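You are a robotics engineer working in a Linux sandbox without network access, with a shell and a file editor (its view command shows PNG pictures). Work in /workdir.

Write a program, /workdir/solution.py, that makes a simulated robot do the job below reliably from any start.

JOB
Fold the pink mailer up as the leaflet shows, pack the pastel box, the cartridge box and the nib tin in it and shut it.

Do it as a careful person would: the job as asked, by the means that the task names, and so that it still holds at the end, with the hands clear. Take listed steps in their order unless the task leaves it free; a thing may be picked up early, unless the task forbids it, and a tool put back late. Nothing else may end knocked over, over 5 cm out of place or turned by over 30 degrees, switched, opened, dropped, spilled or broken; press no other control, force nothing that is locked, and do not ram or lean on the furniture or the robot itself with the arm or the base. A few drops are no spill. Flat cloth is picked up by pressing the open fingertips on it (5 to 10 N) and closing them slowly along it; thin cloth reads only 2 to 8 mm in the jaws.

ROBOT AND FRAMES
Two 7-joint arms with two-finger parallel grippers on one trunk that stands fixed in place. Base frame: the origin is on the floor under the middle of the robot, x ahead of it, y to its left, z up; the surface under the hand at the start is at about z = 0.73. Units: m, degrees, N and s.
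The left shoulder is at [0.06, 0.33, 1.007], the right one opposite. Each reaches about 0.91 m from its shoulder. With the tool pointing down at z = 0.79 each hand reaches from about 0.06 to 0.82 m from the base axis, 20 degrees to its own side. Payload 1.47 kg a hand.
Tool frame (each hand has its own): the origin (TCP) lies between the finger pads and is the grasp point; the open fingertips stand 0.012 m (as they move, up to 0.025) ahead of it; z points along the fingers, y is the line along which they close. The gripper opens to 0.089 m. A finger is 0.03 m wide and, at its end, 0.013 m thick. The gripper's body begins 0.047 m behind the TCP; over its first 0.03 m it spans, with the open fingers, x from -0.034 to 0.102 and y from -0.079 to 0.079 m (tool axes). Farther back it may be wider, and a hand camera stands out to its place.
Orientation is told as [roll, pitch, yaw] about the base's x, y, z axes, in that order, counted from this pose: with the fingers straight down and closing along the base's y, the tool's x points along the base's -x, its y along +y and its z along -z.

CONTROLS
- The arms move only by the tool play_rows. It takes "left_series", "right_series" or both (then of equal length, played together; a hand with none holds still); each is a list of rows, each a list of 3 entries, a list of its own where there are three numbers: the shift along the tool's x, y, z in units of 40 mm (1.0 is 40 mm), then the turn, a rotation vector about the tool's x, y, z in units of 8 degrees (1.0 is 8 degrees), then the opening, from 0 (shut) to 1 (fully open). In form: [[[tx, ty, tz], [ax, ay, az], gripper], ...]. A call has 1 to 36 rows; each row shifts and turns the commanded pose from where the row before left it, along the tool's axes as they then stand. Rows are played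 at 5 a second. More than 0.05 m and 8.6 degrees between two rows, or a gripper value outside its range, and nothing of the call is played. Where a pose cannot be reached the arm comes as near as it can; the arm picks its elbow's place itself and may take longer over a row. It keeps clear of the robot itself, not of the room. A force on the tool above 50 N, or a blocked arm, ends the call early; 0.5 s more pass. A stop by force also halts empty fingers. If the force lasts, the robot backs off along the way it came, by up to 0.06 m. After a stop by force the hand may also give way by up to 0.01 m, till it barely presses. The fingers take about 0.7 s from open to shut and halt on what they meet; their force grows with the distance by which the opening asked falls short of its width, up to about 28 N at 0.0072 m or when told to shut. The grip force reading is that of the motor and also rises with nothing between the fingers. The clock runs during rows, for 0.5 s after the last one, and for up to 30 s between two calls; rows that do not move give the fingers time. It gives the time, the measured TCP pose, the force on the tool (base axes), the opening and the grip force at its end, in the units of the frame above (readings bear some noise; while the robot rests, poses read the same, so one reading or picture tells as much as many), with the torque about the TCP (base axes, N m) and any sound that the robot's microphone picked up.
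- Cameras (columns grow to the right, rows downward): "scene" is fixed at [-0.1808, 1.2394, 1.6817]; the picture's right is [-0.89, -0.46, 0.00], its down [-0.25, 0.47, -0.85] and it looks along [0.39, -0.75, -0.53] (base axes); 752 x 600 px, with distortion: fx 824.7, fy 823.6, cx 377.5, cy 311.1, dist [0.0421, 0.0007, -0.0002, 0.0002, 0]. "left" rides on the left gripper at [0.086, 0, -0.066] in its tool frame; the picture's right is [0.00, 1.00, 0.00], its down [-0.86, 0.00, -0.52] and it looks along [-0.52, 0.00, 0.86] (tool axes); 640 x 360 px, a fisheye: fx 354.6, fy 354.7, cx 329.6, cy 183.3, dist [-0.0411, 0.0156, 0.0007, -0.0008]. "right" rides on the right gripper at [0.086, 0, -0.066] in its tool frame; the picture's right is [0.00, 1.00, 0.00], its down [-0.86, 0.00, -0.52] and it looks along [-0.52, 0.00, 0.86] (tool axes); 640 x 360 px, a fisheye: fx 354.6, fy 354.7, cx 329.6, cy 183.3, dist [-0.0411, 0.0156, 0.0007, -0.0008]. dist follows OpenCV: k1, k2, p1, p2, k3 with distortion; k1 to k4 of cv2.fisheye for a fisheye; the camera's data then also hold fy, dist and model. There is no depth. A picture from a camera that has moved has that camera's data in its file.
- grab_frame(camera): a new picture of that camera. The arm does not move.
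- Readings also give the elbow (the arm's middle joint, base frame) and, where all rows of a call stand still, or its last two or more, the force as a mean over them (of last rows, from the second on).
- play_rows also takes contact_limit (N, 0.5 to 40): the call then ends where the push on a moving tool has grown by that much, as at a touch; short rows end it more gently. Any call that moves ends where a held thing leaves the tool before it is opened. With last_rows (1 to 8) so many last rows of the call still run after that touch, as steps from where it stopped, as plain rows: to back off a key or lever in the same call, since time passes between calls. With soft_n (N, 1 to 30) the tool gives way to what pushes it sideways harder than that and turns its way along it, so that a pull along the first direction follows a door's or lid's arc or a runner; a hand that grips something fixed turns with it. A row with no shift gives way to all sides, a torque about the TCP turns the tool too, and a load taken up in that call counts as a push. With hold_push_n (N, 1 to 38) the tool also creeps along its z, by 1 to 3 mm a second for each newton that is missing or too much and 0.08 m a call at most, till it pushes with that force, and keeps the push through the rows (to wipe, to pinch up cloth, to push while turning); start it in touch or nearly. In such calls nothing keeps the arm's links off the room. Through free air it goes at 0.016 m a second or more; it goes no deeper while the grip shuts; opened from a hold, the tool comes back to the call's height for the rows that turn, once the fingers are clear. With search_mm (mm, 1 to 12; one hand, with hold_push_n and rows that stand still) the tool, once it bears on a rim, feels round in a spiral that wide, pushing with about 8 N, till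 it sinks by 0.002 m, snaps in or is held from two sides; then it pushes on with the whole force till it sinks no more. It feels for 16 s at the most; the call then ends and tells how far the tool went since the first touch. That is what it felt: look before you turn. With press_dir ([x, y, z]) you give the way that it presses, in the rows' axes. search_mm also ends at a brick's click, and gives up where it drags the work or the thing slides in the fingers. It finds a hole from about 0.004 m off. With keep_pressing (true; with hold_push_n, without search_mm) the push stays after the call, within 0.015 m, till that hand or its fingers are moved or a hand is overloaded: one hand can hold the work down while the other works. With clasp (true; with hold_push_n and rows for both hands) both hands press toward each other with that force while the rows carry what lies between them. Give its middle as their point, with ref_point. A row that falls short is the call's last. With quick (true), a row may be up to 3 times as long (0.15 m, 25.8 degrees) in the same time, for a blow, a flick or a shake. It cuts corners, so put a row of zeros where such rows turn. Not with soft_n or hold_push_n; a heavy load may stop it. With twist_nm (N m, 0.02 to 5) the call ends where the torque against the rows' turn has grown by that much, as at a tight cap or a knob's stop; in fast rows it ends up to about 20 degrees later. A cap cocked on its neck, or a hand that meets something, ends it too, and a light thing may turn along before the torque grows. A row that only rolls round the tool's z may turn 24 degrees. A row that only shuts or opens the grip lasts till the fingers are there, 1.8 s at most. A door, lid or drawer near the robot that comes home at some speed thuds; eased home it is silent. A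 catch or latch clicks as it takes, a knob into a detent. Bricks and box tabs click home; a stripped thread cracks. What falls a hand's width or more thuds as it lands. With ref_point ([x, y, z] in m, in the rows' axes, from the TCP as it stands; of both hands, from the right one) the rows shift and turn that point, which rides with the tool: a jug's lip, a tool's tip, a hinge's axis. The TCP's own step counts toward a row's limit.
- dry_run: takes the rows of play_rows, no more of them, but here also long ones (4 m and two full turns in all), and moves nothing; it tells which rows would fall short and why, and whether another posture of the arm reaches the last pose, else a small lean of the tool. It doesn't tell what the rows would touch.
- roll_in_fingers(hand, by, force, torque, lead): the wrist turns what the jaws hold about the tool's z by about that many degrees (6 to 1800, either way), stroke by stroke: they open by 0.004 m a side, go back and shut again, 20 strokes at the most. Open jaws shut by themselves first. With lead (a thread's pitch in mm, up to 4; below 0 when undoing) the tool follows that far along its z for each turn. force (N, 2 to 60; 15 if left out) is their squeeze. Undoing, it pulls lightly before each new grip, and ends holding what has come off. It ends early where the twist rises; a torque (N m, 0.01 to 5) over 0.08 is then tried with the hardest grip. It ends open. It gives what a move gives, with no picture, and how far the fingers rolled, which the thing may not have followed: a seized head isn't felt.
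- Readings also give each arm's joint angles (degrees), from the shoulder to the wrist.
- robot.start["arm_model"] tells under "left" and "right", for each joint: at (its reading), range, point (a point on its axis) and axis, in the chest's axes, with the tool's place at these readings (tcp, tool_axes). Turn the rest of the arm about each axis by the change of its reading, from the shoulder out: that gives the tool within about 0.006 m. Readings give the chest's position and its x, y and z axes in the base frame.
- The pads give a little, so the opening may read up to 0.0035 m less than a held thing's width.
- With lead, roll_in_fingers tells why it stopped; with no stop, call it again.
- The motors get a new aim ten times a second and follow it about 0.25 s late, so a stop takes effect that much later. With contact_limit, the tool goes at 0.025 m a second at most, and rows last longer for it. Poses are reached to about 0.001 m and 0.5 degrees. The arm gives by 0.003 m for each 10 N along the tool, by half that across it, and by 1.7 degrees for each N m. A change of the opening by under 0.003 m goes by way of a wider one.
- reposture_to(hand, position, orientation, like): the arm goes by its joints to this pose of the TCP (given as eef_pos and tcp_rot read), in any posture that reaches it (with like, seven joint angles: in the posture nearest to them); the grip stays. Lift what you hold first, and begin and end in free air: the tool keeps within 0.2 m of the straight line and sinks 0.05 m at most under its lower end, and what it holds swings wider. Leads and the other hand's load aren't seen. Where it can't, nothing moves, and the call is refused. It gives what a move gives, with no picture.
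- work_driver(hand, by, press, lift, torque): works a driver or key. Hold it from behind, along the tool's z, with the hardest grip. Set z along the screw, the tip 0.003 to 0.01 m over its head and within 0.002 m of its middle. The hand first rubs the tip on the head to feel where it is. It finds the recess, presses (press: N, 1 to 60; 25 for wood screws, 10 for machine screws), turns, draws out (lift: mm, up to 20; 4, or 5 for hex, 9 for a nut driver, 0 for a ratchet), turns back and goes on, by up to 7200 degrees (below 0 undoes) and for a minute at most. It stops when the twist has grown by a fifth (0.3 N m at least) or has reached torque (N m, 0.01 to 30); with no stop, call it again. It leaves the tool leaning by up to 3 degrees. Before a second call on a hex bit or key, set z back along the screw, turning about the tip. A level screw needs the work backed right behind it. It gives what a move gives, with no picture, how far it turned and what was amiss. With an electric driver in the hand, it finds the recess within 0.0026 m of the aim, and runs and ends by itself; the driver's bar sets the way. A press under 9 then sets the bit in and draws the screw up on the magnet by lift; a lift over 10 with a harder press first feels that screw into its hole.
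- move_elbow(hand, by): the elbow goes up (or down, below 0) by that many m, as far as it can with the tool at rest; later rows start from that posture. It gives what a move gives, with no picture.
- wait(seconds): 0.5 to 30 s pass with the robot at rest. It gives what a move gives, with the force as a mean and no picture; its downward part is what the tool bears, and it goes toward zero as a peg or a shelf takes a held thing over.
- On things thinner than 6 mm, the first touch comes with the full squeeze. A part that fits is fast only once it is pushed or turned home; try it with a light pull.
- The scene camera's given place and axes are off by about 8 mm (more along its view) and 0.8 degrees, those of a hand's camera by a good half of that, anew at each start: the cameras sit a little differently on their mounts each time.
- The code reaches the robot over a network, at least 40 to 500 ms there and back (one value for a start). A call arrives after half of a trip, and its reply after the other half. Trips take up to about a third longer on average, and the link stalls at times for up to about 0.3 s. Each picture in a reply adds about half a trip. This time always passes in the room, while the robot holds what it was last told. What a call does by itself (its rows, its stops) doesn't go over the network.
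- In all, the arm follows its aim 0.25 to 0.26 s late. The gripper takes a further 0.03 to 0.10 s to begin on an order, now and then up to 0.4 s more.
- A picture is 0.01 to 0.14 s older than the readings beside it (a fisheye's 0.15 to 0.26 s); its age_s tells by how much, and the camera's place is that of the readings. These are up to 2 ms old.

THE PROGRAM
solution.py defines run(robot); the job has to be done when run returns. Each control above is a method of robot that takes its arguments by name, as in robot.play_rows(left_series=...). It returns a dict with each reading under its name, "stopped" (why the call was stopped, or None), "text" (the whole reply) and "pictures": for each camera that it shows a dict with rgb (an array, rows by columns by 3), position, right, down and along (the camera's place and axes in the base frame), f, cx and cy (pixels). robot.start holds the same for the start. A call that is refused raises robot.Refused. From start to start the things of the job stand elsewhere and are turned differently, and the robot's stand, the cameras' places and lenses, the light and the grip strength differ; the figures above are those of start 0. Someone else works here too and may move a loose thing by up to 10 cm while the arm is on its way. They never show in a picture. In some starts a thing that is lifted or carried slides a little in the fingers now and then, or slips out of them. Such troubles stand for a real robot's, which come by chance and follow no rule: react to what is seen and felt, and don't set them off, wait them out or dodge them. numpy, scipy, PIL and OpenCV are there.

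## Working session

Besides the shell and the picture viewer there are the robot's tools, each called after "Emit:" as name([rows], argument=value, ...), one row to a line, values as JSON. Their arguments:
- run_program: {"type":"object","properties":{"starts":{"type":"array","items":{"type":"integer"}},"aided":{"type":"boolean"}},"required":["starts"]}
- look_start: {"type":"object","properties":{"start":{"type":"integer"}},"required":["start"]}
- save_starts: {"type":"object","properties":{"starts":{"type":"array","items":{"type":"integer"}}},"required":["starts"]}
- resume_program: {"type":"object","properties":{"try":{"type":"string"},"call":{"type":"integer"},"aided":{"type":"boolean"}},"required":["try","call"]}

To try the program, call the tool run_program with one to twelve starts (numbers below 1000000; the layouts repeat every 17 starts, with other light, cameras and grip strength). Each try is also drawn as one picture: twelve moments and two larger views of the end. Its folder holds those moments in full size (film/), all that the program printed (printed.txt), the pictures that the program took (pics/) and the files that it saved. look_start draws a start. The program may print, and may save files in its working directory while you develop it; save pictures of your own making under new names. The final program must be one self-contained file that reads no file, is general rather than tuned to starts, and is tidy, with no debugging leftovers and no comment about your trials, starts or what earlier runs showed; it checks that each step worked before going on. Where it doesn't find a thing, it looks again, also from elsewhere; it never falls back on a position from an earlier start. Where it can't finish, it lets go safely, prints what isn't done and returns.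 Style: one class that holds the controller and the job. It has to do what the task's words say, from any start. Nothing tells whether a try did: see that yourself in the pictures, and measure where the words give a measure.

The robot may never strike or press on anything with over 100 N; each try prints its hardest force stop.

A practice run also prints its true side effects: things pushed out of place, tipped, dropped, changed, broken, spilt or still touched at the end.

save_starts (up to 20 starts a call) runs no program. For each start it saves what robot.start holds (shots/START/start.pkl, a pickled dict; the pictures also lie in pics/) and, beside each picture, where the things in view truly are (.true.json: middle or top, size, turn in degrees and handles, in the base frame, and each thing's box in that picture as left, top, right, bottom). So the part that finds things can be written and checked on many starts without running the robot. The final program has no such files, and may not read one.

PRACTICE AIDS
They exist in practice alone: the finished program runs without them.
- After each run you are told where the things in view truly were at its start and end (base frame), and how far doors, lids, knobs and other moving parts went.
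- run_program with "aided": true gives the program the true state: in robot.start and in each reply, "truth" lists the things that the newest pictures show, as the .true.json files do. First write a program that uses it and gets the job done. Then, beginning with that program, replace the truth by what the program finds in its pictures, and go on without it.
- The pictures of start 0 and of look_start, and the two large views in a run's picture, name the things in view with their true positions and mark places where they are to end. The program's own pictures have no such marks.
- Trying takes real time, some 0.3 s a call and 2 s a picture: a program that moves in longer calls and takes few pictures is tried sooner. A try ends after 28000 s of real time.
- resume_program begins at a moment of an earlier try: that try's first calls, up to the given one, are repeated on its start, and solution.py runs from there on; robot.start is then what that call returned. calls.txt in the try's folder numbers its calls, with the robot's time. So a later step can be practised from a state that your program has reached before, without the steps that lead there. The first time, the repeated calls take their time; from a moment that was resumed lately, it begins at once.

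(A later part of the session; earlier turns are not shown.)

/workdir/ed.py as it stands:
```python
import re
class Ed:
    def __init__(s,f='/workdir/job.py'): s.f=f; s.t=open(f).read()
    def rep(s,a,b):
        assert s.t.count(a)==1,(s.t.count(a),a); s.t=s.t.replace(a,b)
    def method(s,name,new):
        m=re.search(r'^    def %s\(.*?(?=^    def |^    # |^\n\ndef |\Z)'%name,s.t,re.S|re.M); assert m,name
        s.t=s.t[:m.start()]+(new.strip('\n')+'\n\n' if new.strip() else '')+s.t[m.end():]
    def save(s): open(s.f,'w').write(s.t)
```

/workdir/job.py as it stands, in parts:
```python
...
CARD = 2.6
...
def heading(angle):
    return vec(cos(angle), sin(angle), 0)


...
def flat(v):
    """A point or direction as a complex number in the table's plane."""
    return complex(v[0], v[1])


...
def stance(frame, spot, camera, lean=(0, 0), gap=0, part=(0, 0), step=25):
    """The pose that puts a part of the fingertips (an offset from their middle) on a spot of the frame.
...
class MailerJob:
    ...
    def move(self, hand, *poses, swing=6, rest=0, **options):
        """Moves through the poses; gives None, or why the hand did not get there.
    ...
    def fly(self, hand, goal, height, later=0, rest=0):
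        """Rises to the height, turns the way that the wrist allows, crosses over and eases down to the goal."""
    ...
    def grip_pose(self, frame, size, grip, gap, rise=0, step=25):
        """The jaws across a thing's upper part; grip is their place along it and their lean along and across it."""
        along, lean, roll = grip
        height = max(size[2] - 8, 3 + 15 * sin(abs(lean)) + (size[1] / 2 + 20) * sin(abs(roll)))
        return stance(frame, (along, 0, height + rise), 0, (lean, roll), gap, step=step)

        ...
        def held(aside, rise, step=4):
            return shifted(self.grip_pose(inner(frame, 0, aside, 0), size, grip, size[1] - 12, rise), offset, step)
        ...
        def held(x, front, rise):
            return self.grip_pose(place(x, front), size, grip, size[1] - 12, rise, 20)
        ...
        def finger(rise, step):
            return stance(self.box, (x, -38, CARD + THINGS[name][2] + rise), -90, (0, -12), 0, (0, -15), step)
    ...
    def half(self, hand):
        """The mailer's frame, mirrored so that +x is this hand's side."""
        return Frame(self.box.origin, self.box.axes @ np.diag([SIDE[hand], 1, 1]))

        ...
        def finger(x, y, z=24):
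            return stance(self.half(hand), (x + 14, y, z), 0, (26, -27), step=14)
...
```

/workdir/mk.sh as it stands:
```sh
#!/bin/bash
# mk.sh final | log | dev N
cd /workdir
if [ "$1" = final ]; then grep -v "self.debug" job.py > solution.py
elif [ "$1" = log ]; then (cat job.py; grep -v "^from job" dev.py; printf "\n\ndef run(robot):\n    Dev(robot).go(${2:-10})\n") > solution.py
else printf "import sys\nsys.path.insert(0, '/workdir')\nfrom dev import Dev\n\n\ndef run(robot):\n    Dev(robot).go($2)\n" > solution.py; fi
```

```bash
cd /workdir && sed -n 470,830p job.py
```

```text
    def develop(self, hand, shot):
        """Tells each pixel's tint against the table's wood, and whether it is pink (1), wood (-1) or neither."""
        rgb = shot['rgb'].astype(np.float32) + 4
        red, green, blue = np.moveaxis(np.log(cv2.GaussianBlur(rgb, (0, 0), 0.8)), -1, 0)
        tint = np.dstack([red - green, blue - green, green])
        if hand not in self.wood:
            self.wood[hand] = np.median(tint[(red - blue > 0.35) & (green - blue > 0.12) & (red - green > 0.08)], 0)
        tint -= self.wood[hand]
        lit = tint[..., 2] > -1.1
        pink = lit & (abs(tint[..., 0] - 0.15) < 0.25) & (abs(tint[..., 1] - 0.39) < 0.19)
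        wood = lit & (abs(tint[..., 0] - 0.03) < 0.14) & (abs(tint[..., 1]) < 0.18)
        camera = Frame(1000 * vec(*shot['position']), np.c_[shot['right'], shot['down'], shot['along']])
        return Picture(hand, [shot[key] for key in ('f', 'fy', 'cx', 'cy', 'dist')], camera, tint,
                       pink.astype(np.int8) - wood, rgb[..., 2] - rgb[..., 1] * np.exp(self.wood[hand][1]))

    def from_above(self, picture, image, height=0):
        """An image of the picture's size, laid out on the map of the table."""
        spots = np.dstack([MAP.real, MAP.imag, np.full(MAP_SHAPE, self.table.origin[2] + height)])
        return sample(image, project(picture, self.mount[picture.hand], spots))

    def agreement(self, pictures, box, folds):
        """How many more pink pixels than wood pixels the mailer would cover."""
        frames = panel_frames(box, folds)
        return sum(int(p.kind[silhouette(p, mark_pixels(p, self.mount[p.hand], frames)[0]) > 0].sum()) for p in pictures)

    def search(self, pictures, guesses):
        """The mailer's rough place: the best that a climb from any of the guesses (x, y, yaw) leads to."""
        def climb(guess, rounds):
            return minimize(lambda place: -self.agreement(pictures, inner(self.table, *place), self.folds), guess,
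                            method='Nelder-Mead', options={'maxfev': rounds, 'xatol': 1, 'fatol': 50, 'initial_simplex':
                                                           guess + np.r_[np.zeros((1, 3)), np.diag([30, 30, 12])]})
        best = min((climb(vec(*guess), 45) for guess in guesses), key=lambda result: result.fun)
        return inner(self.table, *climb(best.x, 120).x)

    def fit(self, sittings, slack=None, calibrate=False):
        """Fits the mailer's edges to pictures; gives the share of found edges that agree, and its place's doubt in mm.

        Each sitting is a rough place and the pictures taken of it there; the last one tells where it is now.
        slack holds how many degrees each crease may be off. With calibrate, the cameras' mounts are fitted too.
        """
        slack = slack or {}
        places = [(*box.origin[:2], azimuth(box.axes[:, 0])) for box, _ in sittings]
        state = np.r_[self.mount['left'], self.mount['right'], [self.folds.get(name, 0) for name in slack], np.ravel(places)]
        expected = np.r_[np.zeros(12), state[12:]]
        spread = np.r_[([4] * 3 + [0.45] * 3) * 2, list(slack.values()), [15, 15, 6] * len(places)]
        free = np.arange(0 if calibrate else 12, len(state))

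        def views(state):
            folds = {**self.folds, **dict(zip(slack, state[12:]))}
            for place, (_, pictures) in zip(state[12 + len(slack):].reshape(-1, 3), sittings):
                frames = panel_frames(inner(self.table, *place), folds)
                yield from ((p, state[:12].reshape(2, 6)[HANDS.index(p.hand)], frames) for p in pictures)

        def misses(state):
            return np.concatenate([((mark_pixels(*view)[0][marks] - pixels) * normals).sum(1)
                                   for view, (marks, normals, pixels) in zip(views(state), matches)])
        for reach in (18, 14, 10, 7, 5, 4, 4):
            matches = [match_edges(*view, reach) for view in views(state)]
            miss = misses(state)
            slopes = np.stack([misses(state + 0.1 * (np.arange(len(state)) == k)) - miss for k in free], 1) / 0.1
            step = np.zeros(len(free))
            for _ in range(4):
                weight = 1 / (1 + ((miss + slopes @ step) * 5 / reach) ** 2)
                doubt = np.linalg.inv((slopes.T * weight) @ slopes + np.diag(spread[free] ** -2.))
                step = -doubt @ ((slopes.T * weight) @ miss + ((state - expected) / spread ** 2)[free])
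            state[free] += step
        self.mount = dict(zip(HANDS, state[:12].reshape(2, 6)))
        self.folds.update(zip(slack, state[12:]))
        self.box = inner(self.table, *state[-3:])
        self.debug = state, matches, misses(state), np.sqrt(np.diag(doubt))
        matches = [match_edges(*view, 14) for view in views(state)]
        miss = misses(state)
        return (abs(miss) < 2).sum() / (len(miss) + 1), np.sqrt(np.diag(doubt)[-3:] @ (1, 1, 2))

    def find_thing(self, pictures, name, likeness=0.75, rise=0):
        """A thing's frame on the table, from the coloured patch that is most like its silhouette; None if none is."""
        size = vec(*THINGS[name])
        corners = np.array([(x, y, z) for x, y in base_of(name) for z in (rise, rise + size[2])])
        best = likeness, None
        for picture, glare in product(pictures, (False, True)):
            labels = cv2.connectedComponents(coloured(picture, name, glare))[1]
            spread = self.from_above(picture, labels, size[2])
            for label in np.flatnonzero(abs(np.bincount(spread.ravel()) * CELL ** 2 / size[0] / size[1] - 1.35) < 0.7):
                if glare and coloured(picture, name, False)[labels == label].mean() < 0.25:
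                    continue
                hull = cv2.convexHull(np.argwhere(labels == label)[:, ::-1].astype(np.float32))
                middle = MAP[spread == label].mean()

                def unlikeness(place):
                    frame = inner(self.table, *place)
                    pixels = project(picture, self.mount[picture.hand], frame.origin + corners @ frame.axes.T)
                    outline = cv2.convexHull(pixels.astype(np.float32))
                    shared = cv2.intersectConvexConvex(hull, outline)[0]
                    return -shared / (cv2.contourArea(hull) + cv2.contourArea(outline) - shared)
                guess = min((vec(middle.real, middle.imag, yaw) for yaw in range(0, 180, 10)), key=unlikeness)
                result = minimize(unlikeness, guess, method='Nelder-Mead', options={
                    'xatol': 0.1, 'initial_simplex': guess + np.r_[np.zeros((1, 3)), np.diag([4, 4, 6])]})
                if -result.fun > best[0]:
                    best = -result.fun, inner(self.table, *result.x)
        self.debug = best[0]
        return best[1]

    def snap(self, hand, pose, height):
        """Takes a picture from this pose, with the fingers open and the hand at rest."""
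        self.fly(hand, pose._replace(gap=OPEN), height, rest=2)
        return self.picture(hand)

    def circle(self, middle, height):
        """Three pairs of pictures of the table round a spot, each pair with the hands turned another way."""
        pairs = []
        for along, camera in ((-170, 180), (0, 90), (70, 0)):
            for hand in HANDS:
                spot = (np.clip(middle.real + along, 310, 570), middle.imag - 175 * SIDE[hand], height)
                self.limber(hand, 40)
                self.fly(hand, stance(self.table, spot, -SIDE[hand] * camera, gap=OPEN), height, rest=2)
            pairs.append([self.picture(hand) for hand in HANDS])
        return pairs

    def find_blank(self, pictures):
        """The flat blank's rough place: the pink patch that lies in the table's plane, so that all pictures agree on it."""
        votes = sum(self.from_above(p, p.kind) for p in pictures)
        labels, count = ndimage.label(votes > 1)
        require(count, 'the mailer is not to be seen')
        middle = MAP[labels == 1 + np.bincount(labels.ravel(), votes.ravel() ** 2)[1:].argmax()].mean()
        origins = {yaw: middle - BALANCE * flat(heading(yaw)) for yaw in range(0, 360, 45)}
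        return self.search(pictures, [(origin.real, origin.imag, yaw) for yaw, origin in origins.items()])

    def calibrate(self, middle, height):
        """Finds the flat blank, and by it how the cameras truly sit on the hands; gives the pictures."""
        for _ in range(3):
            pairs = self.circle(middle, height)
            guess = self.find_blank(pairs[0] + pairs[1])
            sittings = [(self.search(pair, [(*guess.origin[:2], azimuth(guess.axes[:, 0]))]), pair) for pair in pairs]
            share, doubt = self.fit(sittings, calibrate=True)
            if share > 0.8 and doubt < 2:
                return sum(pairs, [])
            self.mount = {hand: np.zeros(6) for hand in HANDS}
            middle, height = (middle + flat(guess.origin)) / 2, 300
        raise RuntimeError('the flat mailer was not found')

    def bare_table(self, pictures, height):
        """The cells of the map where most pictures show wood or the blank at this height."""
        blank, votes = footprint(self.box, OUTLINE, 40), 0
        for picture in pictures:
            dark = ndimage.label(picture.tint[..., 2] < -0.8)[0]
            fingers = ndimage.binary_dilation(np.isin(dark, dark[-1][dark[-1] > 0]), iterations=4)
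            kind = self.from_above(picture, picture.kind, height)
            votes += self.from_above(picture, ~fingers, height) * np.where((kind < 0) | (kind > 0) & blank, 1, -1)
        return votes > 0

    def survey(self):
        """Finds the blank and the things, the table's front edge and all that stands in the way on it."""
        pictures = self.calibrate(500 - 65j, 300)
        for name in THINGS:
            self.things[name] = self.find_thing(pictures, name) or self.seek(name)
        table = ndimage.binary_opening(self.bare_table(pictures, 0), np.ones((4, 4)))
        self.edge = np.median(MAP.real[table.argmax(0), 0][abs(MAP.imag[0] + 65) < 300]) - CELL / 2
        free = self.bare_table(pictures, 8) | (MAP.real < self.edge + 24) | footprint(self.box, OUTLINE)
        for name, frame in self.things.items():
            free |= footprint(frame, base_of(name), 16)
        self.blocked = ndimage.binary_opening(~free, np.ones((3, 3)))

    def seek(self, name, near=None):
        """Looks for a thing near where it was, and then all over the table."""
        spots = [] if near is None else [('left', near)]
        spots += [(hand, complex(x, -y * SIDE[hand])) for hand in HANDS for y in (100, 340) for x in (400, 620)]
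        for hand, spot in spots:
            if hand in self.busy:
                continue
            frame = self.find_thing([self.overlook(hand, spot)], name)
            if frame:
                return frame
        raise RuntimeError(f'the {name} was not found')

    def overlook(self, hand, spot, height=280):
        """A picture of the table round a spot, from high on the hand's own side."""
        reach = spot - 90j * SIDE[hand] - flat(SHOULDER[hand])
        spot = flat(SHOULDER[hand]) + reach * np.clip(abs(reach), 300, 590) / abs(reach)
        self.make_way(OTHER[hand])
        self.limber(hand)
        return self.snap(hand, stance(self.table, (spot.real, spot.imag, height), -90 * SIDE[hand]), height)

    def locate(self, hand, creases=(), y=-70):
        """Looks at the mailer from beside it: measures these creases and corrects its place."""
        self.limber(hand, 55)
        for lift in (0, 60, 110):
            pose = stance(self.half(hand), (140 + lift / 3, y, 185 + lift), y / 2)
            pictures = [self.snap(hand, pose, 110)]
            guess, known = self.box, dict(self.folds)
            for name in creases:
                self.folds[name] = max(self.folds[name] + np.arange(-120, 16, 5), key=lambda angle: self.agreement(
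                    pictures, guess, {**self.folds, name: max(angle, -20)}) - 4 * abs(angle - self.folds[name]))
            if lift:
                guess = self.search(pictures, [(*guess.origin[:2], azimuth(guess.axes[:, 0]))])
            share, doubt = self.fit([(guess, pictures)], {name: 8 for name in self.folds})
            if share > 0.7 and doubt < 2.5:
                self.folds = {**known, **{name: self.folds[name] for name in creases}}
                return
            self.box, self.folds = guess, known
        raise RuntimeError('the mailer was lost from sight')

    # Carrying the things

    def grip_pose(self, frame, size, grip, gap, rise=0, step=25):
        """The jaws across a thing's upper part; grip is their place along it and their lean along and across it."""
        along, lean, roll = grip
        height = max(size[2] - 8, 3 + 15 * sin(abs(lean)) + (size[1] / 2 + 20) * sin(abs(roll)))
        return stance(frame, (along, 0, height + rise), 0, (lean, roll), gap, step=step)

    def strain(self, hand, pose):
        """By how much a pose at the table overtaxes the arm or crowds the room, roughly in mm."""
        wrist = flat(tip(pose) - 295 * pose.R[:, 2] - SHOULDER[hand])
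        twist = wrap(azimuth(pose.R[:, 0]) - np.angle(wrist, True))
        lens = flat(pose.p + pose.R @ (100, 0, -70))
        crowded = 40 - self.clearance(np.array(lens)) if lens.real > pose.p[0] + 30 else 0
        return sum(max(0, excess) for excess in (abs(wrist) - 685, 270 - abs(wrist), 2 * (abs(twist) - 150), crowded))

    def reckon_room(self, without=None):
        blocked = self.blocked.copy()
        for name, frame in self.things.items():
            if name != without:
                blocked |= footprint(frame, base_of(name))
        self.room = np.where(blocked, CELL - distances(~blocked), distances(blocked))

    def parking(self, name, hand):
        """How well each cell of the map suits for a thing to wait in while the mailer is folded: 0 at best."""
        self.reckon_room(name)
        margins = [self.clearance(MAP + 30) - 46, self.clearance(MAP - 30) - 46, self.room - 60, MAP.real - self.edge - 80,
                   distances(footprint(self.box, OUTLINE)) - 70, sample_map(distances(self.blocked), MAP - 100j) - 30]
        for arm in {'left', hand}:
            reach = abs(MAP - 40j - flat(SHOULDER[arm]))
            margins += [685 - reach, reach - 320]
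        apart = np.minimum(abs(MAP - self.site), abs(MAP - self.bench)) - 295
        return np.minimum(0, np.min(margins, 0)) + np.minimum(0, apart) * (1 if hand == 'left' else 0.02)

    def packing_grip(self, name):
        """The thing's frame, turned the better way for the grip by which it is packed, that grip and its strain."""
        size = THINGS[name]
        grip = size[0] / 2 - 20, 12, 0
        return min(((frame, grip, self.strain('left', self.grip_pose(frame, size, grip, OPEN)))
                    for frame in (inner(self.things[name], 0, 0, flip) for flip in (0, 180))), key=lambda option: option[2])

    def plan_parking(self, name):
        """The hand, the frames from and to, and the grip that move a thing out of the way with the least strain."""
        size, options = THINGS[name], []
        for hand in HANDS:
            merit = self.parking(name, hand) - 0.01 * abs(MAP - flat(self.things[name].origin))
            spot = MAP.ravel()[merit.argmax()]
            for flip, yaw, lean, roll in product((0, 180), (-90, 90), (0, 12, -12, 22, -22, 30, -30), (0, 8, -8)):
                ends = inner(self.things[name], 0, 0, flip), inner(self.table, spot.real, spot.imag, yaw)
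                cost = sum(self.strain(hand, self.grip_pose(end, size, (0, lean, roll), OPEN)) for end in ends)
                options.append((cost + 0.3 * abs(lean) + 2 * abs(roll) + 50 * (hand == 'right'), hand, *ends, (0, lean, roll)))
        return min(options, key=lambda option: option[0])[1:]

    def pick(self, hand, name, frame, grip, height):
        """Looks at a thing from close above and grips it; tells whether it is in the fingers."""
        size = THINGS[name]
        above = self.grip_pose(frame, size, (grip[0], 0, 0), OPEN, 105)
        if self.strain(hand, above) > 0:
            above = self.grip_pose(frame, size, grip, OPEN, 105)
        seen = self.find_thing([self.snap(hand, above, height)], name)
        self.things[name] = seen or self.seek(name, flat(frame.origin))
        twist = wrap(2 * (azimuth(self.things[name].axes[:, 0]) - azimuth(frame.axes[:, 0]))) / 2
        if not seen or np.linalg.norm(seen.origin - frame.origin) > 20 or abs(twist) > 15:
            return False
        frame = Frame(seen.origin, frame.axes @ turn(UP, twist))
        self.move(hand, self.grip_pose(frame, size, grip, size[1] + 22, 60), self.grip_pose(frame, size, grip, size[1] + 22, 20))
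        if not self.move(hand, self.grip_pose(frame, size, grip, size[1] + 22, step=5), contact_limit=8):
            self.move(hand, *(self.grip_pose(frame, size, grip, size[1] + slack) for slack in (8, -12)), rest=3)
            self.load[hand] = size[1]
            self.move(hand, shifted(self.aim[hand], 8 * UP, 8), shifted(self.aim[hand], 40 * UP, 16))
            if hand in self.load:
                return True
        self.move(hand, shifted(self.aim[hand]._replace(gap=size[1] + 22), 60 * UP, 15))
        return False

    def set_down(self, hand, frame, size, grip, rise, slide=0):
        """Lowers the held thing to this height, slides it sideways and opens the fingers.

        Where it meets a neighbour on the way down, it feels for room to either side.
        """
        def held(aside, rise, step=4):
            return shifted(self.grip_pose(inner(frame, 0, aside, 0), size, grip, size[1] - 12, rise), offset, step)
        offset = self.trim(hand, self.grip_pose(frame, size, grip, size[1] - 12, 22))
        for aside in (0, -2.5, 2.5, -5):
            if aside:
                self.move(hand, shifted(self.aim[hand], 4 * UP, 4), held(aside, 22), rest=1)
            if not self.move(hand, held(aside, rise), contact_limit=6) or rise < 10:
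                if slide:
                    self.move(hand, held(slide, rise, 3), held(slide, rise), held(slide - 1, rise))
                break
        self.load.pop(hand, None)
        loose = self.aim[hand]._replace(gap=size[1] + 6)
        self.move(hand, loose, loose, loose, shifted(loose, -14 * loose.R[:, 2], 8))

    def clear_site(self):
        """Moves each thing that lies in the way, or lies badly for packing, to where it can wait."""
        for _ in range(12):
            astray = [name for name, frame in self.things.items()
                      if name not in self.parked and (sample_map(self.parking(name, 'left'), flat(frame.origin)) < -8
                                                      or self.packing_grip(name)[2] > 10)]
            if not astray:
                return
            self.park(max(astray, key=lambda name: self.things[name].origin[0]))
        raise RuntimeError('the things could not be cleared out of the way')

    def park(self, name):
        hand, start, goal, grip = self.plan_parking(name)
        size = THINGS[name]
        self.make_way(OTHER[hand])
        if self.pick(hand, name, start, grip, 120):
            if not self.fly(hand, self.grip_pose(goal, size, grip, size[1] - 12, 22), 90):
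                self.set_down(hand, goal, size, grip, 0.5 + abs(grip[2]) / 3)
            seen = self.find_thing([self.snap(hand, self.grip_pose(goal, size, (0, 0, 0), OPEN, 110), 100)], name)
            self.things[name] = seen or self.seek(name, (flat(start.origin) + flat(goal.origin)) / 2)
            if hand == 'left' and np.linalg.norm(self.things[name].origin - goal.origin) < 15:
                self.parked.add(name)

    def stow(self, name, grip, x, rise, slide):
        """Carries the held thing in under the tuck, and sets it down at x."""
        size = THINGS[name]

        def place(x, front):
            return Frame(point(self.box, x, front + size[0] / 2, CARD), self.box.axes @ turn(UP, -90))

        def held(x, front, rise):
            return self.grip_pose(place(x, front), size, grip, size[1] - 12, rise, 20)
        lane = -44 - size[0] / 2
        if not (self.fly('left', held(-235, lane + 14, 75), 90) or
                self.move('left', held(-140, lane, 75), held(x, lane, 75), held(x, -47, 70), held(x, -46, 32), held(x, -35, 22))):
            self.set_down('left', place(x, -35), size, grip, rise, slide)
        self.leave_box()

    def leave_box(self):
        x, y, z = (tip(self.aim['left']) - self.box.origin) @ self.box.axes
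        if abs(x) < 160 and abs(y) < 100:
            self.move('left', *(stance(self.box, spot, -90, (0, -12), self.aim['left'].gap)
                                for spot in ((x, min(y, -25), max(z, 45)), (x, -35, max(z, 80)), (x, -80, 110))))

    def packed_at(self, name):
        """Looks down into the mailer; gives a thing's middle in the mailer's frame, or None if it is not in there."""
        self.steady_box()
        for x, likeness in ((0, 0.78), (-45, 0.6)):
            frame = self.find_thing([self.snap('left', stance(self.box, (x, 10, 205), -90), 205)], name, likeness, CARD)
            if frame:
                middle = (frame.origin - self.box.origin) @ self.box.axes
                return middle if all(abs(middle[:2]) < (66, 36)) else None
        return None

    def drag_back(self, name, x, by):
        """Drags a packed thing by its top, away from the front wall."""
        def finger(rise, step):
            return stance(self.box, (x, -38, CARD + THINGS[name][2] + rise), -90, (0, -12), 0, (0, -15), step)
        self.fly('left', finger(90, 25), 200)
        self.move('left', finger(14, 20), finger(3, 5), rest=1)
        self.press('left', -UP, 4, most=9)
        self.move('left', shifted(self.aim['left'], (by + 1) * self.box.axes[:, 1], 3), rest=2)
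        self.move('left', shifted(self.aim['left'], 10 * UP, 5))
        self.leave_box()

    # Placing the blank
```

```bash
cd /workdir && sed -n 1006,1296p job.py
```

```text
    # Folding

    def half(self, hand):
        """The mailer's frame, mirrored so that +x is this hand's side."""
        return Frame(self.box.origin, self.box.axes @ np.diag([SIDE[hand], 1, 1]))

    def meet_edge(self, hand, pose, outward, newtons, height, on_table=True):
        """Brings a finger down beside a flat flap and leans it on the flap's edge; gives the aim's offset."""
        beside = shifted(pose, 8 * outward)
        self.fly(hand, shifted(beside, 20 * UP), height)
        self.move(hand, *self.land(hand, beside, 1), rest=2)
        self.move(hand, shifted(self.aim[hand], -6 * outward, 4), shifted(self.aim[hand], -11 * outward, 2), rest=2)
        for _ in range(5):
            felt = self.force(hand)
            rise = np.clip((felt[2] - 2.5) / 6, -1, 1) * on_table
            advance = np.clip((newtons - felt @ outward) / 1.8, -3, 5)
            if abs(rise) < 0.35 and abs(advance) < 0.8:
                break
            self.move(hand, shifted(self.aim[hand], rise * UP - advance * outward, 2), rest=2)
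        return (self.aim[hand].p - pose.p) @ outward, (self.aim[hand].p - pose.p)[2]

    def pin_floor(self, hand, x=46, y=-4, lean=(15, -5), gap=4):
        self.hold(hand, stance(self.half(hand), (x, y, CARD), 0, lean, gap, (15, 0)), 110)

    def let_go(self, hand):
        """Takes a pinning finger off the card and the hand out of the way."""
        pose = self.measured(hand)._replace(gap=self.aim[hand].gap)
        self.move(hand, shifted(pose, 3 * UP, 4), shifted(pose, -100 * pose.R[:, 2]))
        self.busy.discard(hand)

    def raise_front(self, hand):
        hinge = inner(self.half(hand), 30, -49, -90)

        def pad(angle, depth, length=55):
            lean = np.interp(angle, (20, 70), (8, 3))
            x, _, z = on_flap(angle, length, depth)
            return stance(hinge, (x, 0, z), 90, (lean, 0), OPEN, (OPEN / 2, 0), 14)
        short, _ = self.meet_edge(hand, pad(0, 6), hinge.axes[:, 0], 5, 100, False)
        self.move(hand, *(pad(angle, 7, 55 + short) for angle in (3, 8, 15, 23, 32)), pad(45, 7, 55 + short / 2),
                  pad(58, 7), pad(70, 8), pad(80, 10), *(pad(angle, 11) for angle in range(90, 151, 10)),
                  shifted(pad(150, 11), hinge.axes @ vec(-2, 0, -5), 4))
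        self.dwell(30)
        self.move(hand, *(pad(angle, 11) for angle in (135, 120, 105, 90)), pad(78, 5), shifted(pad(72, 0), 30 * UP))
        self.folds.update({'front wall': 90, 'left front ear': -18, 'right front ear': -18})

    def pinch_ear(self, hand):
        """Lifts a back ear by its edge and takes it between the fingers; tells whether it is there."""
        hinge = inner(self.half(hand), 85, 71, 0)

        def pad(angle, depth, gap=56, back=0, length=45):
            return stance(hinge, on_flap(angle, length, depth), 90, (gap / 16, back), gap, (gap / 2, 0), 14)
        short, low = self.meet_edge(hand, pad(0, CARD / 2), hinge.axes[:, 0], 7, 100)
        self.move(hand, *(pad(angle, CARD / 2 - low, length=45 + short) for angle in (1, 3, 6, 10, 15, 20, 26, 32, 39, 46)),
                  pad(58, 4.5, length=45 + short / 2), pad(70, 8), pad(80, 14), pad(88, 22, back=15), pad(88, 26, back=30))
        if self.force(hand)[2] > 8:
            self.move(hand, shifted(self.aim[hand], 60 * UP))
            return False
        grip = stance(hinge, (0, 0, 20), 90, (0, 30))
        self.move(hand, *(pad(88, 26, gap, 30) for gap in (40, 25, 12)), grip, rest=4)
        return CARD / 2 < self.measured(hand).gap < 2 * CARD

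    def crank_back(self, hand, *stops):
        """Turns the back wall by its pinched ear, through these angles of the wall and the ear."""
        hinge, crease = inner(self.half(hand), 85, 71, 0), inner(self.half(hand), 85, 49, 90)
        grip = stance(hinge, (0, 0, 20), 90, (0, 30))
        wall, ear = np.array(stops).T
        marks = np.r_[0, np.cumsum(np.hypot(np.diff(wall), np.diff(ear)))]
        self.move(hand, *(swung(swung(grip, hinge, np.interp(mark, marks, ear) - 90), crease, np.interp(mark, marks, wall))
                          for mark in np.linspace(0, marks[-1], int(marks[-1] // 7) + 2)[1:]), swing=7.5, rest=1)

    def release_ear(self, hand):
        loose = self.aim[hand]._replace(gap=30)
        clear = shifted(loose, -50 * loose.R[:, 2])
        self.move(hand, loose, loose, loose, clear, shifted(clear, self.half(hand).axes @ vec(70, 0, 190), 45))
        self.home(hand, stance(self.half(hand), (250, 0, 230), 0, gap=30))

    def slide_box(self, hand, goal):
        """Drags the box by its front wall to another place."""
        def grip(frame, gap, z=22):
            return stance(frame, (30 * SIDE[hand], -49, z), 90 - 90 * SIDE[hand], gap=gap, step=14)
        self.fly(hand, shifted(grip(self.box, 50, 70), -6 * self.box.axes[:, 1]), 110)
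        self.move(hand, grip(self.box, 50), grip(self.box, 20), grip(self.box, 0), rest=4)
        self.move(hand, grip(goal, 0), rest=2)
        self.move(hand, grip(goal, 44), grip(goal, 44), grip(goal, 44), grip(goal, 44, 90))
        self.box = goal

    def fold_back_ear(self, hand):
        """Swings a back ear in till it nearly lies on its wall."""
        def finger(x, y, z=24):
            return stance(self.half(hand), (x + 14, y, z), 0, (26, -27), step=14)
        self.fly(hand, finger(150, 92), 110)
        sweep = (122, 92), (120, 60), (114, 42), (105, 31), (93, 23), (80, 18), (68, 20), (59, 26), (56, 30)
        self.move(hand, *(finger(*stop) for stop in sweep))
        self.dwell(6)
        self.move(hand, finger(59, 21, 26), finger(68, 12, 30), finger(82, 6, 36), finger(104, 6, 44), finger(140, 0, 60))
        self.folds.update({hand + ' back ear': 84, 'back wall': 78})

    def fold_front_ear(self, hand):
        """Swings a front ear in with one finger, while the other backs its wall."""
        half = self.half(hand)

        def jaws(x, inside, outside, z=22):
            return stance(half, (85 + x, -49 - (inside + outside) / 2, z), 0, gap=outside - inside, step=14)
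        self.fly(hand, jaws(33, 47, 97, 50), 100)
        self.move(hand, *(jaws(*stop) for stop in ((33, 47, 97), (33, 5, 55), (31, -12, 38), (22, -24, 26), (5, -27, 23),
                                                   (-10, -24, 10), (-20, -17, 3), (-24, -10, 1))), rest=3)
        self.move(hand, *(jaws(*stop) for stop in ((-20, -19, 1), (-8, -26, 1), (8, -28, 2), (25, -28, 6), (50, -28, 10))))
        self.folds[hand + ' front ear'] = 90

    def raise_side(self, hand):
        """Stands the inner wall up by its edge, then lifts the outer wall by the fold between the two."""
        half = self.half(hand)
        top, foot, inward = inner(half, 146.5, -5, 0), inner(half, 88, -5, 0), -half.axes[:, 0]
        arc = (1, 3, 6, 10, 15, 20, 26, 32, 39, 46)

        def finger(hinge, spot, lean=0, step=12):
            return stance(hinge, spot, 0, (lean, 0), 0, (-15, 0), step)
        short, low = self.meet_edge(hand, finger(top, on_flap(0, 59, CARD / 2)), -inward, 9, 110)
        self.move(hand, *(finger(top, on_flap(angle, 59 + short, CARD / 2 - low)) for angle in arc),
                  *(finger(top, on_flap(*stop)) for stop in ((58, 56, 4), (70, 57, 14), (80, 57, 30))),
                  finger(foot, (68, 0, 8)), finger(foot, (68, 0, low + 1), step=2.5), finger(foot, (59, 0, low + 1), step=3), rest=1)
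        self.press(hand, inward, 10, 0.45, 6)
        reach = (foot.origin - tip(self.aim[hand])) @ inward - 15
        self.move(hand, *(finger(foot, on_flap(angle, reach, CARD / 2 - low)) for angle in arc),
                  *(finger(foot, on_flap(*stop)) for stop in ((56, 55, 4), (66, 56, 7), (76, 56, 10), (84, 56, 12))), rest=1)
        self.move(hand, finger(half, (165, -5, 42), step=20), finger(half, (215, -15, 110), step=40))
        self.folds.update({hand + ' outer wall': 40, hand + ' wall top': 12, hand + ' inner wall': 68})

    def square_back(self, hand):
        """Pushes the back wall inward, by the lid's top, till its ears stand on the floor."""
        def behind(y, z):
            return stance(self.half(hand), (0, y, z), 0, (12, -10), part=(0, -14), step=14)
        self.fly(hand, behind(112, 215), 215)
        self.move(hand, behind(112, 180), behind(26, 180), rest=8)
        self.move(hand, behind(80, 180), behind(80, 215))
        self.fly(hand, stance(self.half(hand), (170, -20, 215), 0), 215)
        self.folds.update({'back wall': 88, 'lid': 1})

    def square_ends(self, hand):
        """Pushes both the back and the front wall inward, since a raised ear keeps a side wall from latching."""
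        def before(y, z):
            return stance(self.half(hand), (35, y, z), 0, part=(0, 12), step=8)
        self.square_back(hand)
        self.fly(hand, before(-86, 70), 150)
        self.move(hand, before(-86, 40), before(-46, 40))
        self.dwell(12)
        self.move(hand, before(-70, 42), before(-70, 150)._replace(step=30))
        self.folds['front wall'] = 84

    def unclamp(self, hand):
        pose = self.measured(hand)._replace(gap=24)
        self.move(hand, pose._replace(gap=0, step=4), pose, pose, pose, shifted(pose, 70 * UP),
                  shifted(pose, self.half(hand).axes @ vec(110, 0, 100), 40))
        self.busy.discard(hand)

    def jaws(self, hand, x, y, z, gap, lean=0, step=10):
        """The slanted jaws over a side wall, told by the inner fingertip."""
        half = self.half(hand)
        pose = stance(half, (x, y, z), 90, (0, -np.interp(lean, (0, 20), (42, 36))), gap, (-gap / 2, 0))
        return swung(pose, Frame(point(half, x, y, z), half.axes), -lean, step)

    def astride(self, hand, z, gap, step=10):
        return self.jaws(hand, 85.5 - gap / 2, 28, z, gap, step=step)

    def roll_side(self, hand):
        """Sweeps the inner wall over with one finger, while the other comes down behind the outer wall."""
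        self.fly(hand, self.jaws(hand, 180, 4, 76, 54, 32), 110)
        sweep = ((140, 4, 76, 54, 32), (112, 4, 84, 54, 32), (68, 4, 86, 54, 32), (53, 4, 72, 50, 22), (50, 6, 56, 45, 10),
                 (51, 12, 46, 40))
        self.move(hand, *(self.jaws(hand, *stop) for stop in sweep), rest=1)

    def latch_side(self, hand):
        """Squeezes both walls upright, then presses on the fold with the palm till the tab snaps into its slot."""
        half = self.half(hand)
        self.roll_side(hand)
        self.move(hand, *(self.jaws(hand, 91 - gap, 28, 29, gap) for gap in (29, 24, 20, 16)), self.astride(hand, 29, 11),
                  self.astride(hand, 29, 2), rest=3)
        self.move(hand, *[self.astride(hand, 29, 8.5)] * 3)
        clicks = self.clicks
        for z in (13, 10, 7, 4, 2, 0):
            self.move(hand, self.jaws(hand, 80, 28, z, 8.5, step=2.5), rest=1)
            if self.clicks > clicks or self.force(hand)[2] > 40:
                break
        self.move(hand, self.astride(hand, 22, 24), self.astride(hand, 30, 24), self.jaws(hand, 74, -10, 105, 24, step=25),
                  self.jaws(hand, 180, -20, 200, 24, step=45))
        self.home(hand, stance(half, (250, 0, 230), 0, gap=24))
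        self.folds.update(zip((hand + ' outer wall', hand + ' wall top', hand + ' inner wall'),
                              (90, 83, 97) if self.clicks > clicks else (55, 37, 73)))

    def hold_side(self, hand):
        """Holds the box by a finished side wall."""
        self.busy.add(hand)
        def jaws(z, gap, step=14):
            return stance(self.half(hand), (84.5, -22, z), -90, (0, -14), gap, step=step)
        self.fly(hand, shifted(jaws(100, 34), 110 * self.half(hand).axes[:, 0]), 110)
        self.move(hand, jaws(80, 34, 35), jaws(30, 34), jaws(30, 20), jaws(30, 0), rest=3)
        self.move(hand, jaws(28, 0, 2))
        require(abs(self.measured(hand).gap - 9.5) < 3, f'the {hand} wall is not in the fingers')

    def lid(self, hand):
        """The frame of the standing lid: z runs up from the foot of the back wall, y points out of its back."""
        half = self.half(hand)
        return Frame(point(half, 0, 49, CARD / 2), half.axes @ turn((1, 0, 0), -LID_LEAN))

    def from_side(self, hand, camera):
        """Lays the tool over, beside the lid."""
        self.home(hand, stance(self.half(hand), (240, 40, 230), camera))
        self.move(hand, stance(self.lid(hand), (170, -8, 180), camera, (78, 0), 44), swing=12, quick=True)

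    def fold_tuck(self, hand):
        """Rolls the tuck flap over by its side edge: not far, since its spring is what holds the lid shut."""
        lid = self.lid(hand)
        crease = Frame(point(lid, 0, CARD / 2, 149.5), lid.axes[:, [2, 0, 1]] * (1, 1, -1))

        def jaws(x, gap, angle, y=0):
            return swung(stance(lid, (x, y, 176.5), 0, (78, 0), gap), crease, angle)
        for y in (-9, -30, 12):
            self.move(hand, jaws(130, 76, 0, y), jaws(100, 76, 0, y), jaws(54, 76, 0, y), jaws(54, 48, 0, y), jaws(54, 20, 0, y / 2),
                      jaws(54, 0, 0), rest=4)
            if self.measured(hand).gap > CARD / 2:
                break
            self.move(hand, jaws(130, 0, 0))
        require(self.measured(hand).gap > CARD / 2, 'the tuck flap is not in the fingers')
        self.move(hand, *(jaws(54, 0, angle) for angle in range(7, 113, 7)), swing=7.5, rest=1)
        self.move(hand, jaws(54, 0, 70), *[jaws(54, 24, 62)] * 2, jaws(135, 24, 62), swing=7.5)
        self.move(hand, *(stance(lid, (170, 0, 170), camera, (78, 0), 24, step=40) for camera in (0, 90, 180)), swing=20, quick=True)
        self.folds['tuck'] = 58

    def fold_wing(self, hand):
        """Sweeps a wing round with the front finger, then squeezes it flat against the lid."""
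        lid = self.lid(hand)

        def jaws(x, y, gap=0, z=96):
            return stance(lid, (77.3 + x, y + 7 + gap / 2, z), 180, (78, 0), gap, step=10)
        sweep = ((33, -15), (29, -35), (20, -40), (10, -40), (8, -40, 20), (8, -40, 38), (-8, -40, 38), (-22, -34, 30), (-30, -26, 21),
                 (-30, -16, 10), (-30, -8.3))
        for _ in range(3):
            self.move(hand, jaws(90, 10)._replace(step=25), jaws(34, 10)._replace(step=25))
            self.move(hand, *(jaws(*stop) for stop in sweep), rest=6)
            doubled = self.measured(hand).gap > 1.7 * CARD
            self.move(hand, jaws(-28, -24, 20), jaws(-10, -36, 32), jaws(30, -36, 32), jaws(90, -36, 32, 130)._replace(step=25))
            if doubled:
                self.folds[hand + ' wing'] = 94
                return
        raise RuntimeError(f'the {hand} wing would not fold')

    def stand_up(self, hand):
        self.move(hand, stance(self.lid(hand), (190, 0, 200), 180, (78, 0), self.aim[hand].gap))
        self.home(hand, stance(self.half(hand), (250, 0, 230), 0))

    def pin_side(self, hand):
        """Holds the box down by the top of a side wall, clear of the lid's way."""
        self.hold(hand, stance(self.half(hand), (88.5, 0, 57.5), 0, (20, 0), 56, (-9, 0)), 190, 26)

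    def shut_lid(self, hand):
        """The back finger pushes the lid down; on the way the front one bends the tuck in past the front wall.

        Tells whether the lid went right down.
        """
        half = self.half(hand)

        def on_lid(angle, off=0):
            return complex(48, 56.3) + complex(52.5, -CARD / 2 - off) * np.exp(1j * np.radians(90 + angle))

        def jaws(angle, lean, gap, off=0, step=8):
            back = on_lid(angle, off)
            return stance(half, (25, back.real, back.imag), 0, (-3, -lean), gap, (0, gap / 2), step)

        def astride(angle, fold):
            span = (42 + complex(28, -CARD / 2) * np.exp(1j * np.radians(fold)) + CARD / 2 * 1j) * np.exp(1j * np.radians(angle - 90))
            return jaws(angle, np.angle(span, True), abs(span))
        start = jaws(-6, -20, 86, 14)
        self.fly(hand, shifted(start, -60 * start.R[:, 2]), 210)
        self.move(hand, start._replace(step=20), *(jaws(angle, -20, 86) for angle in (-4, 10, 24)), jaws(38, -27, 86),
                  jaws(52, -30, 86), jaws(52, -26, 62), rest=3)
        self.move(hand, *(astride(*stop) for stop in ((52, 58), (52, 72), (52, 86), (53, 100), (55, 108))), rest=2)
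        self.move(hand, astride(62, 110), astride(70, 110), rest=1)
        self.move(hand, jaws(71, 11, 50), jaws(76, 0, 58), jaws(84, -8, 62), jaws(90, -8, 62, step=4), rest=1)
        self.press(hand, -UP, 8)
        down = tip(self.measured(hand))[2] < self.table.origin[2] + 64

        def front(y, z, step):
            return stance(half, (25, y, z), 0, (-3, -14), 62, (0, -31), step)
        self.move(hand, jaws(90, -8, 62, 5, 4), front(-72, 60, 10), front(-70, 47, 6), front(-50.5, 47, 4), rest=1)
        self.move(hand, front(-62, 52, 6), front(-62, 130, 25))
        self.folds.update({'lid': 90, 'tuck': 88, 'front wall': 89, 'back wall': 90})
        return down

    # The job

    def attempt(self, hand, action, crease, least, y=-70, remedy=None):
```

```bash
cd /workdir && sed -n 1331,1450p job.py; head -c 1500 runs/158_start5/calls.txt; awk 'length>128 {print FILENAME": "FNR": "length}' job.py
```

```text
    def fold_front(self):
        self.locate('right')
        self.pin_floor('left', 59, 25, (24, 5), 12)
        self.locate('right')
        self.attempt('right', self.raise_front, 'front wall', 78)
        self.let_go('left')
        self.locate('left')
        self.bring_box(min(self.bench.real, self.edge + 160))

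    def fold_back(self):
        self.pin_floor('left', 59, 25, (24, 5), 12)
        for tries in range(3):
            self.locate('right')
            if self.pinch_ear('right'):
                break
            self.release_ear('right')
            require(tries < 2, 'the back wall could not be taken by its ear')
        self.let_go('left')
        self.hold('left', stance(self.half('left'), (172, 0, CARD), 0, (12, 0)), 110)
        self.crank_back('right', (0, 90), (45, 90), (70, 50), (85, 0), (100, -22), (125, -32), (157, -37))
        self.dwell(28)
        self.crank_back('right', (157, -37), (125, -30), (100, -12), (94, -5))
        self.release_ear('right')
        self.folds.update({'back wall': 88, 'lid': 0, 'right back ear': -6, 'left back ear': -18})
        self.locate('right', ['back wall'])
        require(self.folds['back wall'] > 70, 'the back wall would not stay up')
        self.let_go('left')
        self.locate('left')
        self.bring_box(self.bench.real)

    def fold_ears(self, hand):
        self.pin_floor(OTHER[hand])
        self.locate(hand)
        self.attempt(hand, self.fold_back_ear, hand + ' back ear', 65)
        self.attempt(hand, self.fold_front_ear, hand + ' front ear', 65, 40)
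        if hand == 'right':
            self.let_go('left')
            self.locate('left')

    def fold_side(self, hand):
        if hand == 'left':
            self.square_back(hand)
        else:
            self.pin_floor('left')
        self.locate(hand)
        self.attempt(hand, self.raise_side, hand + ' outer wall', 22)
        self.attempt(hand, self.latch_side, hand + ' outer wall', 78, remedy=self.square_ends)
        self.let_go(OTHER[hand])
        self.locate(OTHER[hand])

    def fold_lid_flaps(self):
        for hand in HANDS:
            self.hold_side(OTHER[hand])
            self.locate(hand)
            self.from_side(hand, 0 if hand == 'left' else 180)
            if hand == 'left':
                self.fold_tuck(hand)
            self.fold_wing(hand)
            self.unclamp(OTHER[hand])
            self.stand_up(hand)
            self.locate(hand)

    def steady_box(self, hand='left'):
        """Makes sure that the other hand holds the mailer down, and that its place is known."""
        holder = OTHER[hand]
        if holder in self.busy and self.force(holder)[2] < 12:
            self.let_go(holder)
        if holder not in self.busy:
            self.locate(hand)
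            self.pin_side(holder)
            self.locate(hand)

    def pack_thing(self, name, x, rise, slide=0):
        """Sets a thing into the mailer, clear of the tuck flap's way; gives the x of its left side there."""
        length, width, _ = THINGS[name]
        for _ in range(6):
            self.steady_box()
            self.reckon_room(name)
            frame, grip, _ = self.packing_grip(name)
            if not self.pick('left', name, frame, grip, 185):
                continue
            self.stow(name, grip, x, rise, slide)
            middle = self.packed_at(name)
            for _ in range(2):
                if middle is not None and middle[1] - length / 2 < -39:
                    self.drag_back(name, middle[0], length / 2 - 33 - middle[1])
                    middle = self.packed_at(name)
            if middle is not None:
                del self.things[name]
                return middle[0] - width / 2
            self.things[name] = self.seek(name, flat(point(self.box, -200, 0, 0)))
        raise RuntimeError(f'the {name} could not be packed')

    def pack(self):
        """Lays the things side by side, clear of the wings' way.

        The fingers have no room between them, so they stay above the neighbour: the pastel box pushes the cartridge box
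        to the right with its lower edge.
        """
        x = min(self.pack_thing('cartridge box', 20, 0.5), 4) - 30
        side = self.pack_thing('pastel box', x, 11, 3 - x)
        self.pack_thing('nib tin', max(side - 23, -46), 13.5, 2.5)

    def shut(self):
        hand = 'left' if abs(flat(self.box.origin - SHOULDER['left'])) < 595 else 'right'
        if hand in self.busy:
            self.locate(OTHER[hand])
            self.let_go(hand)
        for _ in range(3):
            self.steady_box(hand)
            self.locate(hand)
            down = self.shut_lid(hand)
            self.let_go(OTHER[hand])
            self.locate(OTHER[hand], ['lid'])
            if self.folds['lid'] > 60:
                break
        require(down and self.folds['lid'] > 80, 'the lid would not shut')

    def steps(self):
        return [('laying the blank out', self.prepare), ('the front wall', self.fold_front), ('the back wall', self.fold_back),
1 2.5 s play_rows
2 6.5 s play_rows
3 10.9 s play_rows
4 11.1 s grab_frame
5 11.3 s grab_frame
6 15.9 s play_rows
7 20.3 s play_rows
8 20.4 s grab_frame
9 20.6 s grab_frame
10 23.6 s play_rows
11 26.4 s play_rows
12 26.6 s grab_frame
13 26.8 s grab_frame
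14 38.0 s play_rows
15 39.4 s reposture_to
16 42.9 s play_rows
17 46.1 s play_rows
18 47.6 s play_rows
19 49.0 s play_rows
20 50.3 s play_rows
21 51.5 s play_rows
22 52.8 s play_rows
23 53.8 s play_rows
24 55.3 s play_rows
25 57.5 s play_rows
26 59.8 s play_rows
27 62.0 s play_rows
28 64.2 s play_rows
29 66.5 s play_rows
30 70.7 s play_rows
31 72.6 s play_rows
32 74.8 s play_rows
33 76.9 s play_rows
34 77.0 s grab_frame
35 78.9 s play_rows
36 80.8 s play_rows
37 82.6 s play_rows
38 82.8 s grab_frame
39 84.7 s play_rows
40 86.5 s play_rows
41 88.4 s play_rows
42 88.5 s grab_frame
43 90.4 s play_rows
44 92.3 s play_rows
45 94.3 s play_rows
46 94.5 s grab_frame
47 96.4 s play_rows
48 98.4 s play_rows
49 100.3 s play_rows
50 100.4 s grab_frame
51 102.4 s play_rows
52 104.2 s play_rows
53 106.1 s play_rows
54 106.2 s grab_frame
55 108.3 s play_rows
56 110.2 s play_rows
57 112.0 s play_rows
58 112.1 s grab_frame
59 114.1 s play_rows
60 115.9 s play_rows
61 117.7 s play_rows
62 117.9 s grab_frame
63 119.8 s play_rows
64 121.8 s play_rows
65 123.9 s play_rows
66 124.0 s grab_frame
67 125.9 s play_rows
68 128.0 s play_rows
69 129.8 s play_rows
70 129.9 s grab_frame
71 132.1 s play_rows
72 134.1 s play_rows
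73 135.9 s play_rows
74 136.job.py: 736: 129
job.py: 799: 130
job.py: 1126: 133
job.py: 1223: 133
job.py: 1231: 133
job.py: 1240: 135
job.py: 1275: 134
```

```bash
cd /workdir && python3 - <<'EOF'
from ed import *
e=Ed()
e.rep("""        self.move(hand, self.grip_pose(frame, size, grip, size[1] + 22, 60), self.grip_pose(frame, size, grip, size[1] + 22, 20))
""","""        self.move(hand, *(self.grip_pose(frame, size, grip, size[1] + 22, rise) for rise in (60, 20)))
""")
e.rep("""        if not (self.fly('left', held(-235, lane + 14, 75), 90) or
                self.move('left', held(-140, lane, 75), held(x, lane, 75), held(x, -47, 70), held(x, -46, 32), held(x, -35, 22))):
""","""        way_in = (-140, lane, 75), (x, lane, 75), (x, -47, 70), (x, -46, 32), (x, -35, 22)
        if not (self.fly('left', held(-235, lane + 14, 75), 90) or self.move('left', *(held(*stop) for stop in way_in))):
""")
e.rep("""                  finger(foot, (68, 0, 8)), finger(foot, (68, 0, low + 1), step=2.5), finger(foot, (59, 0, low + 1), step=3), rest=1)
""","""                  finger(foot, (68, 0, 8)), finger(foot, (68, 0, low + 1), step=2.5),
                  finger(foot, (59, 0, low + 1), step=3), rest=1)
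""")
e.rep("""            self.move(hand, jaws(130, 76, 0, y), jaws(100, 76, 0, y), jaws(54, 76, 0, y), jaws(54, 48, 0, y), jaws(54, 20, 0, y / 2),
                      jaws(54, 0, 0), rest=4)
""","""            self.move(hand, jaws(130, 76, 0, y), jaws(100, 76, 0, y), jaws(54, 76, 0, y), jaws(54, 48, 0, y),
                      jaws(54, 20, 0, y / 2), jaws(54, 0, 0), rest=4)
""")
e.rep("""        self.move(hand, *(stance(lid, (170, 0, 170), camera, (78, 0), 24, step=40) for camera in (0, 90, 180)), swing=20, quick=True)
""","""        self.move(hand, *(stance(lid, (170, 0, 170), camera, (78, 0), 24, step=40) for camera in (0, 90, 180)),
                  swing=20, quick=True)
""")
e.rep("""        sweep = ((33, -15), (29, -35), (20, -40), (10, -40), (8, -40, 20), (8, -40, 38), (-8, -40, 38), (-22, -34, 30), (-30, -26, 21),
                 (-30, -16, 10), (-30, -8.3))
""","""        sweep = ((33, -15), (29, -35), (20, -40), (10, -40), (8, -40, 20), (8, -40, 38), (-8, -40, 38), (-22, -34, 30),
                 (-30, -26, 21), (-30, -16, 10), (-30, -8.3))
""")
e.rep("""            span = (42 + complex(28, -CARD / 2) * np.exp(1j * np.radians(fold)) + CARD / 2 * 1j) * np.exp(1j * np.radians(angle - 90))
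""","""            span = (complex(42, CARD / 2) + complex(28, -CARD / 2) * flat(heading(fold))) * flat(heading(angle - 90))
""")
e.rep("""        self.busy.add(hand)
        def jaws(z, gap, step=14):
            return stance(self.half(hand), (84.5, -22, z), -90, (0, -14), gap, step=step)
""","""        def jaws(z, gap, step=14):
            return stance(self.half(hand), (84.5, -22, z), -90, (0, -14), gap, step=step)
        self.busy.add(hand)
""")
e.save()
EOF
awk 'length>128 {print FNR": "length}' job.py; cp job.py job_v18.py; ./mk.sh log; python3 -c "import ast;ast.parse(open('solution.py').read())"; tail -5 solution.py
```

```text
            s.say('! ',traceback.format_exc()); print('FAILED',S[s.stage][0],repr(e)[:200]); s.robot.grab_frame(camera='scene'); s.withdraw()


def run(robot):
    Dev(robot).go(10)
```

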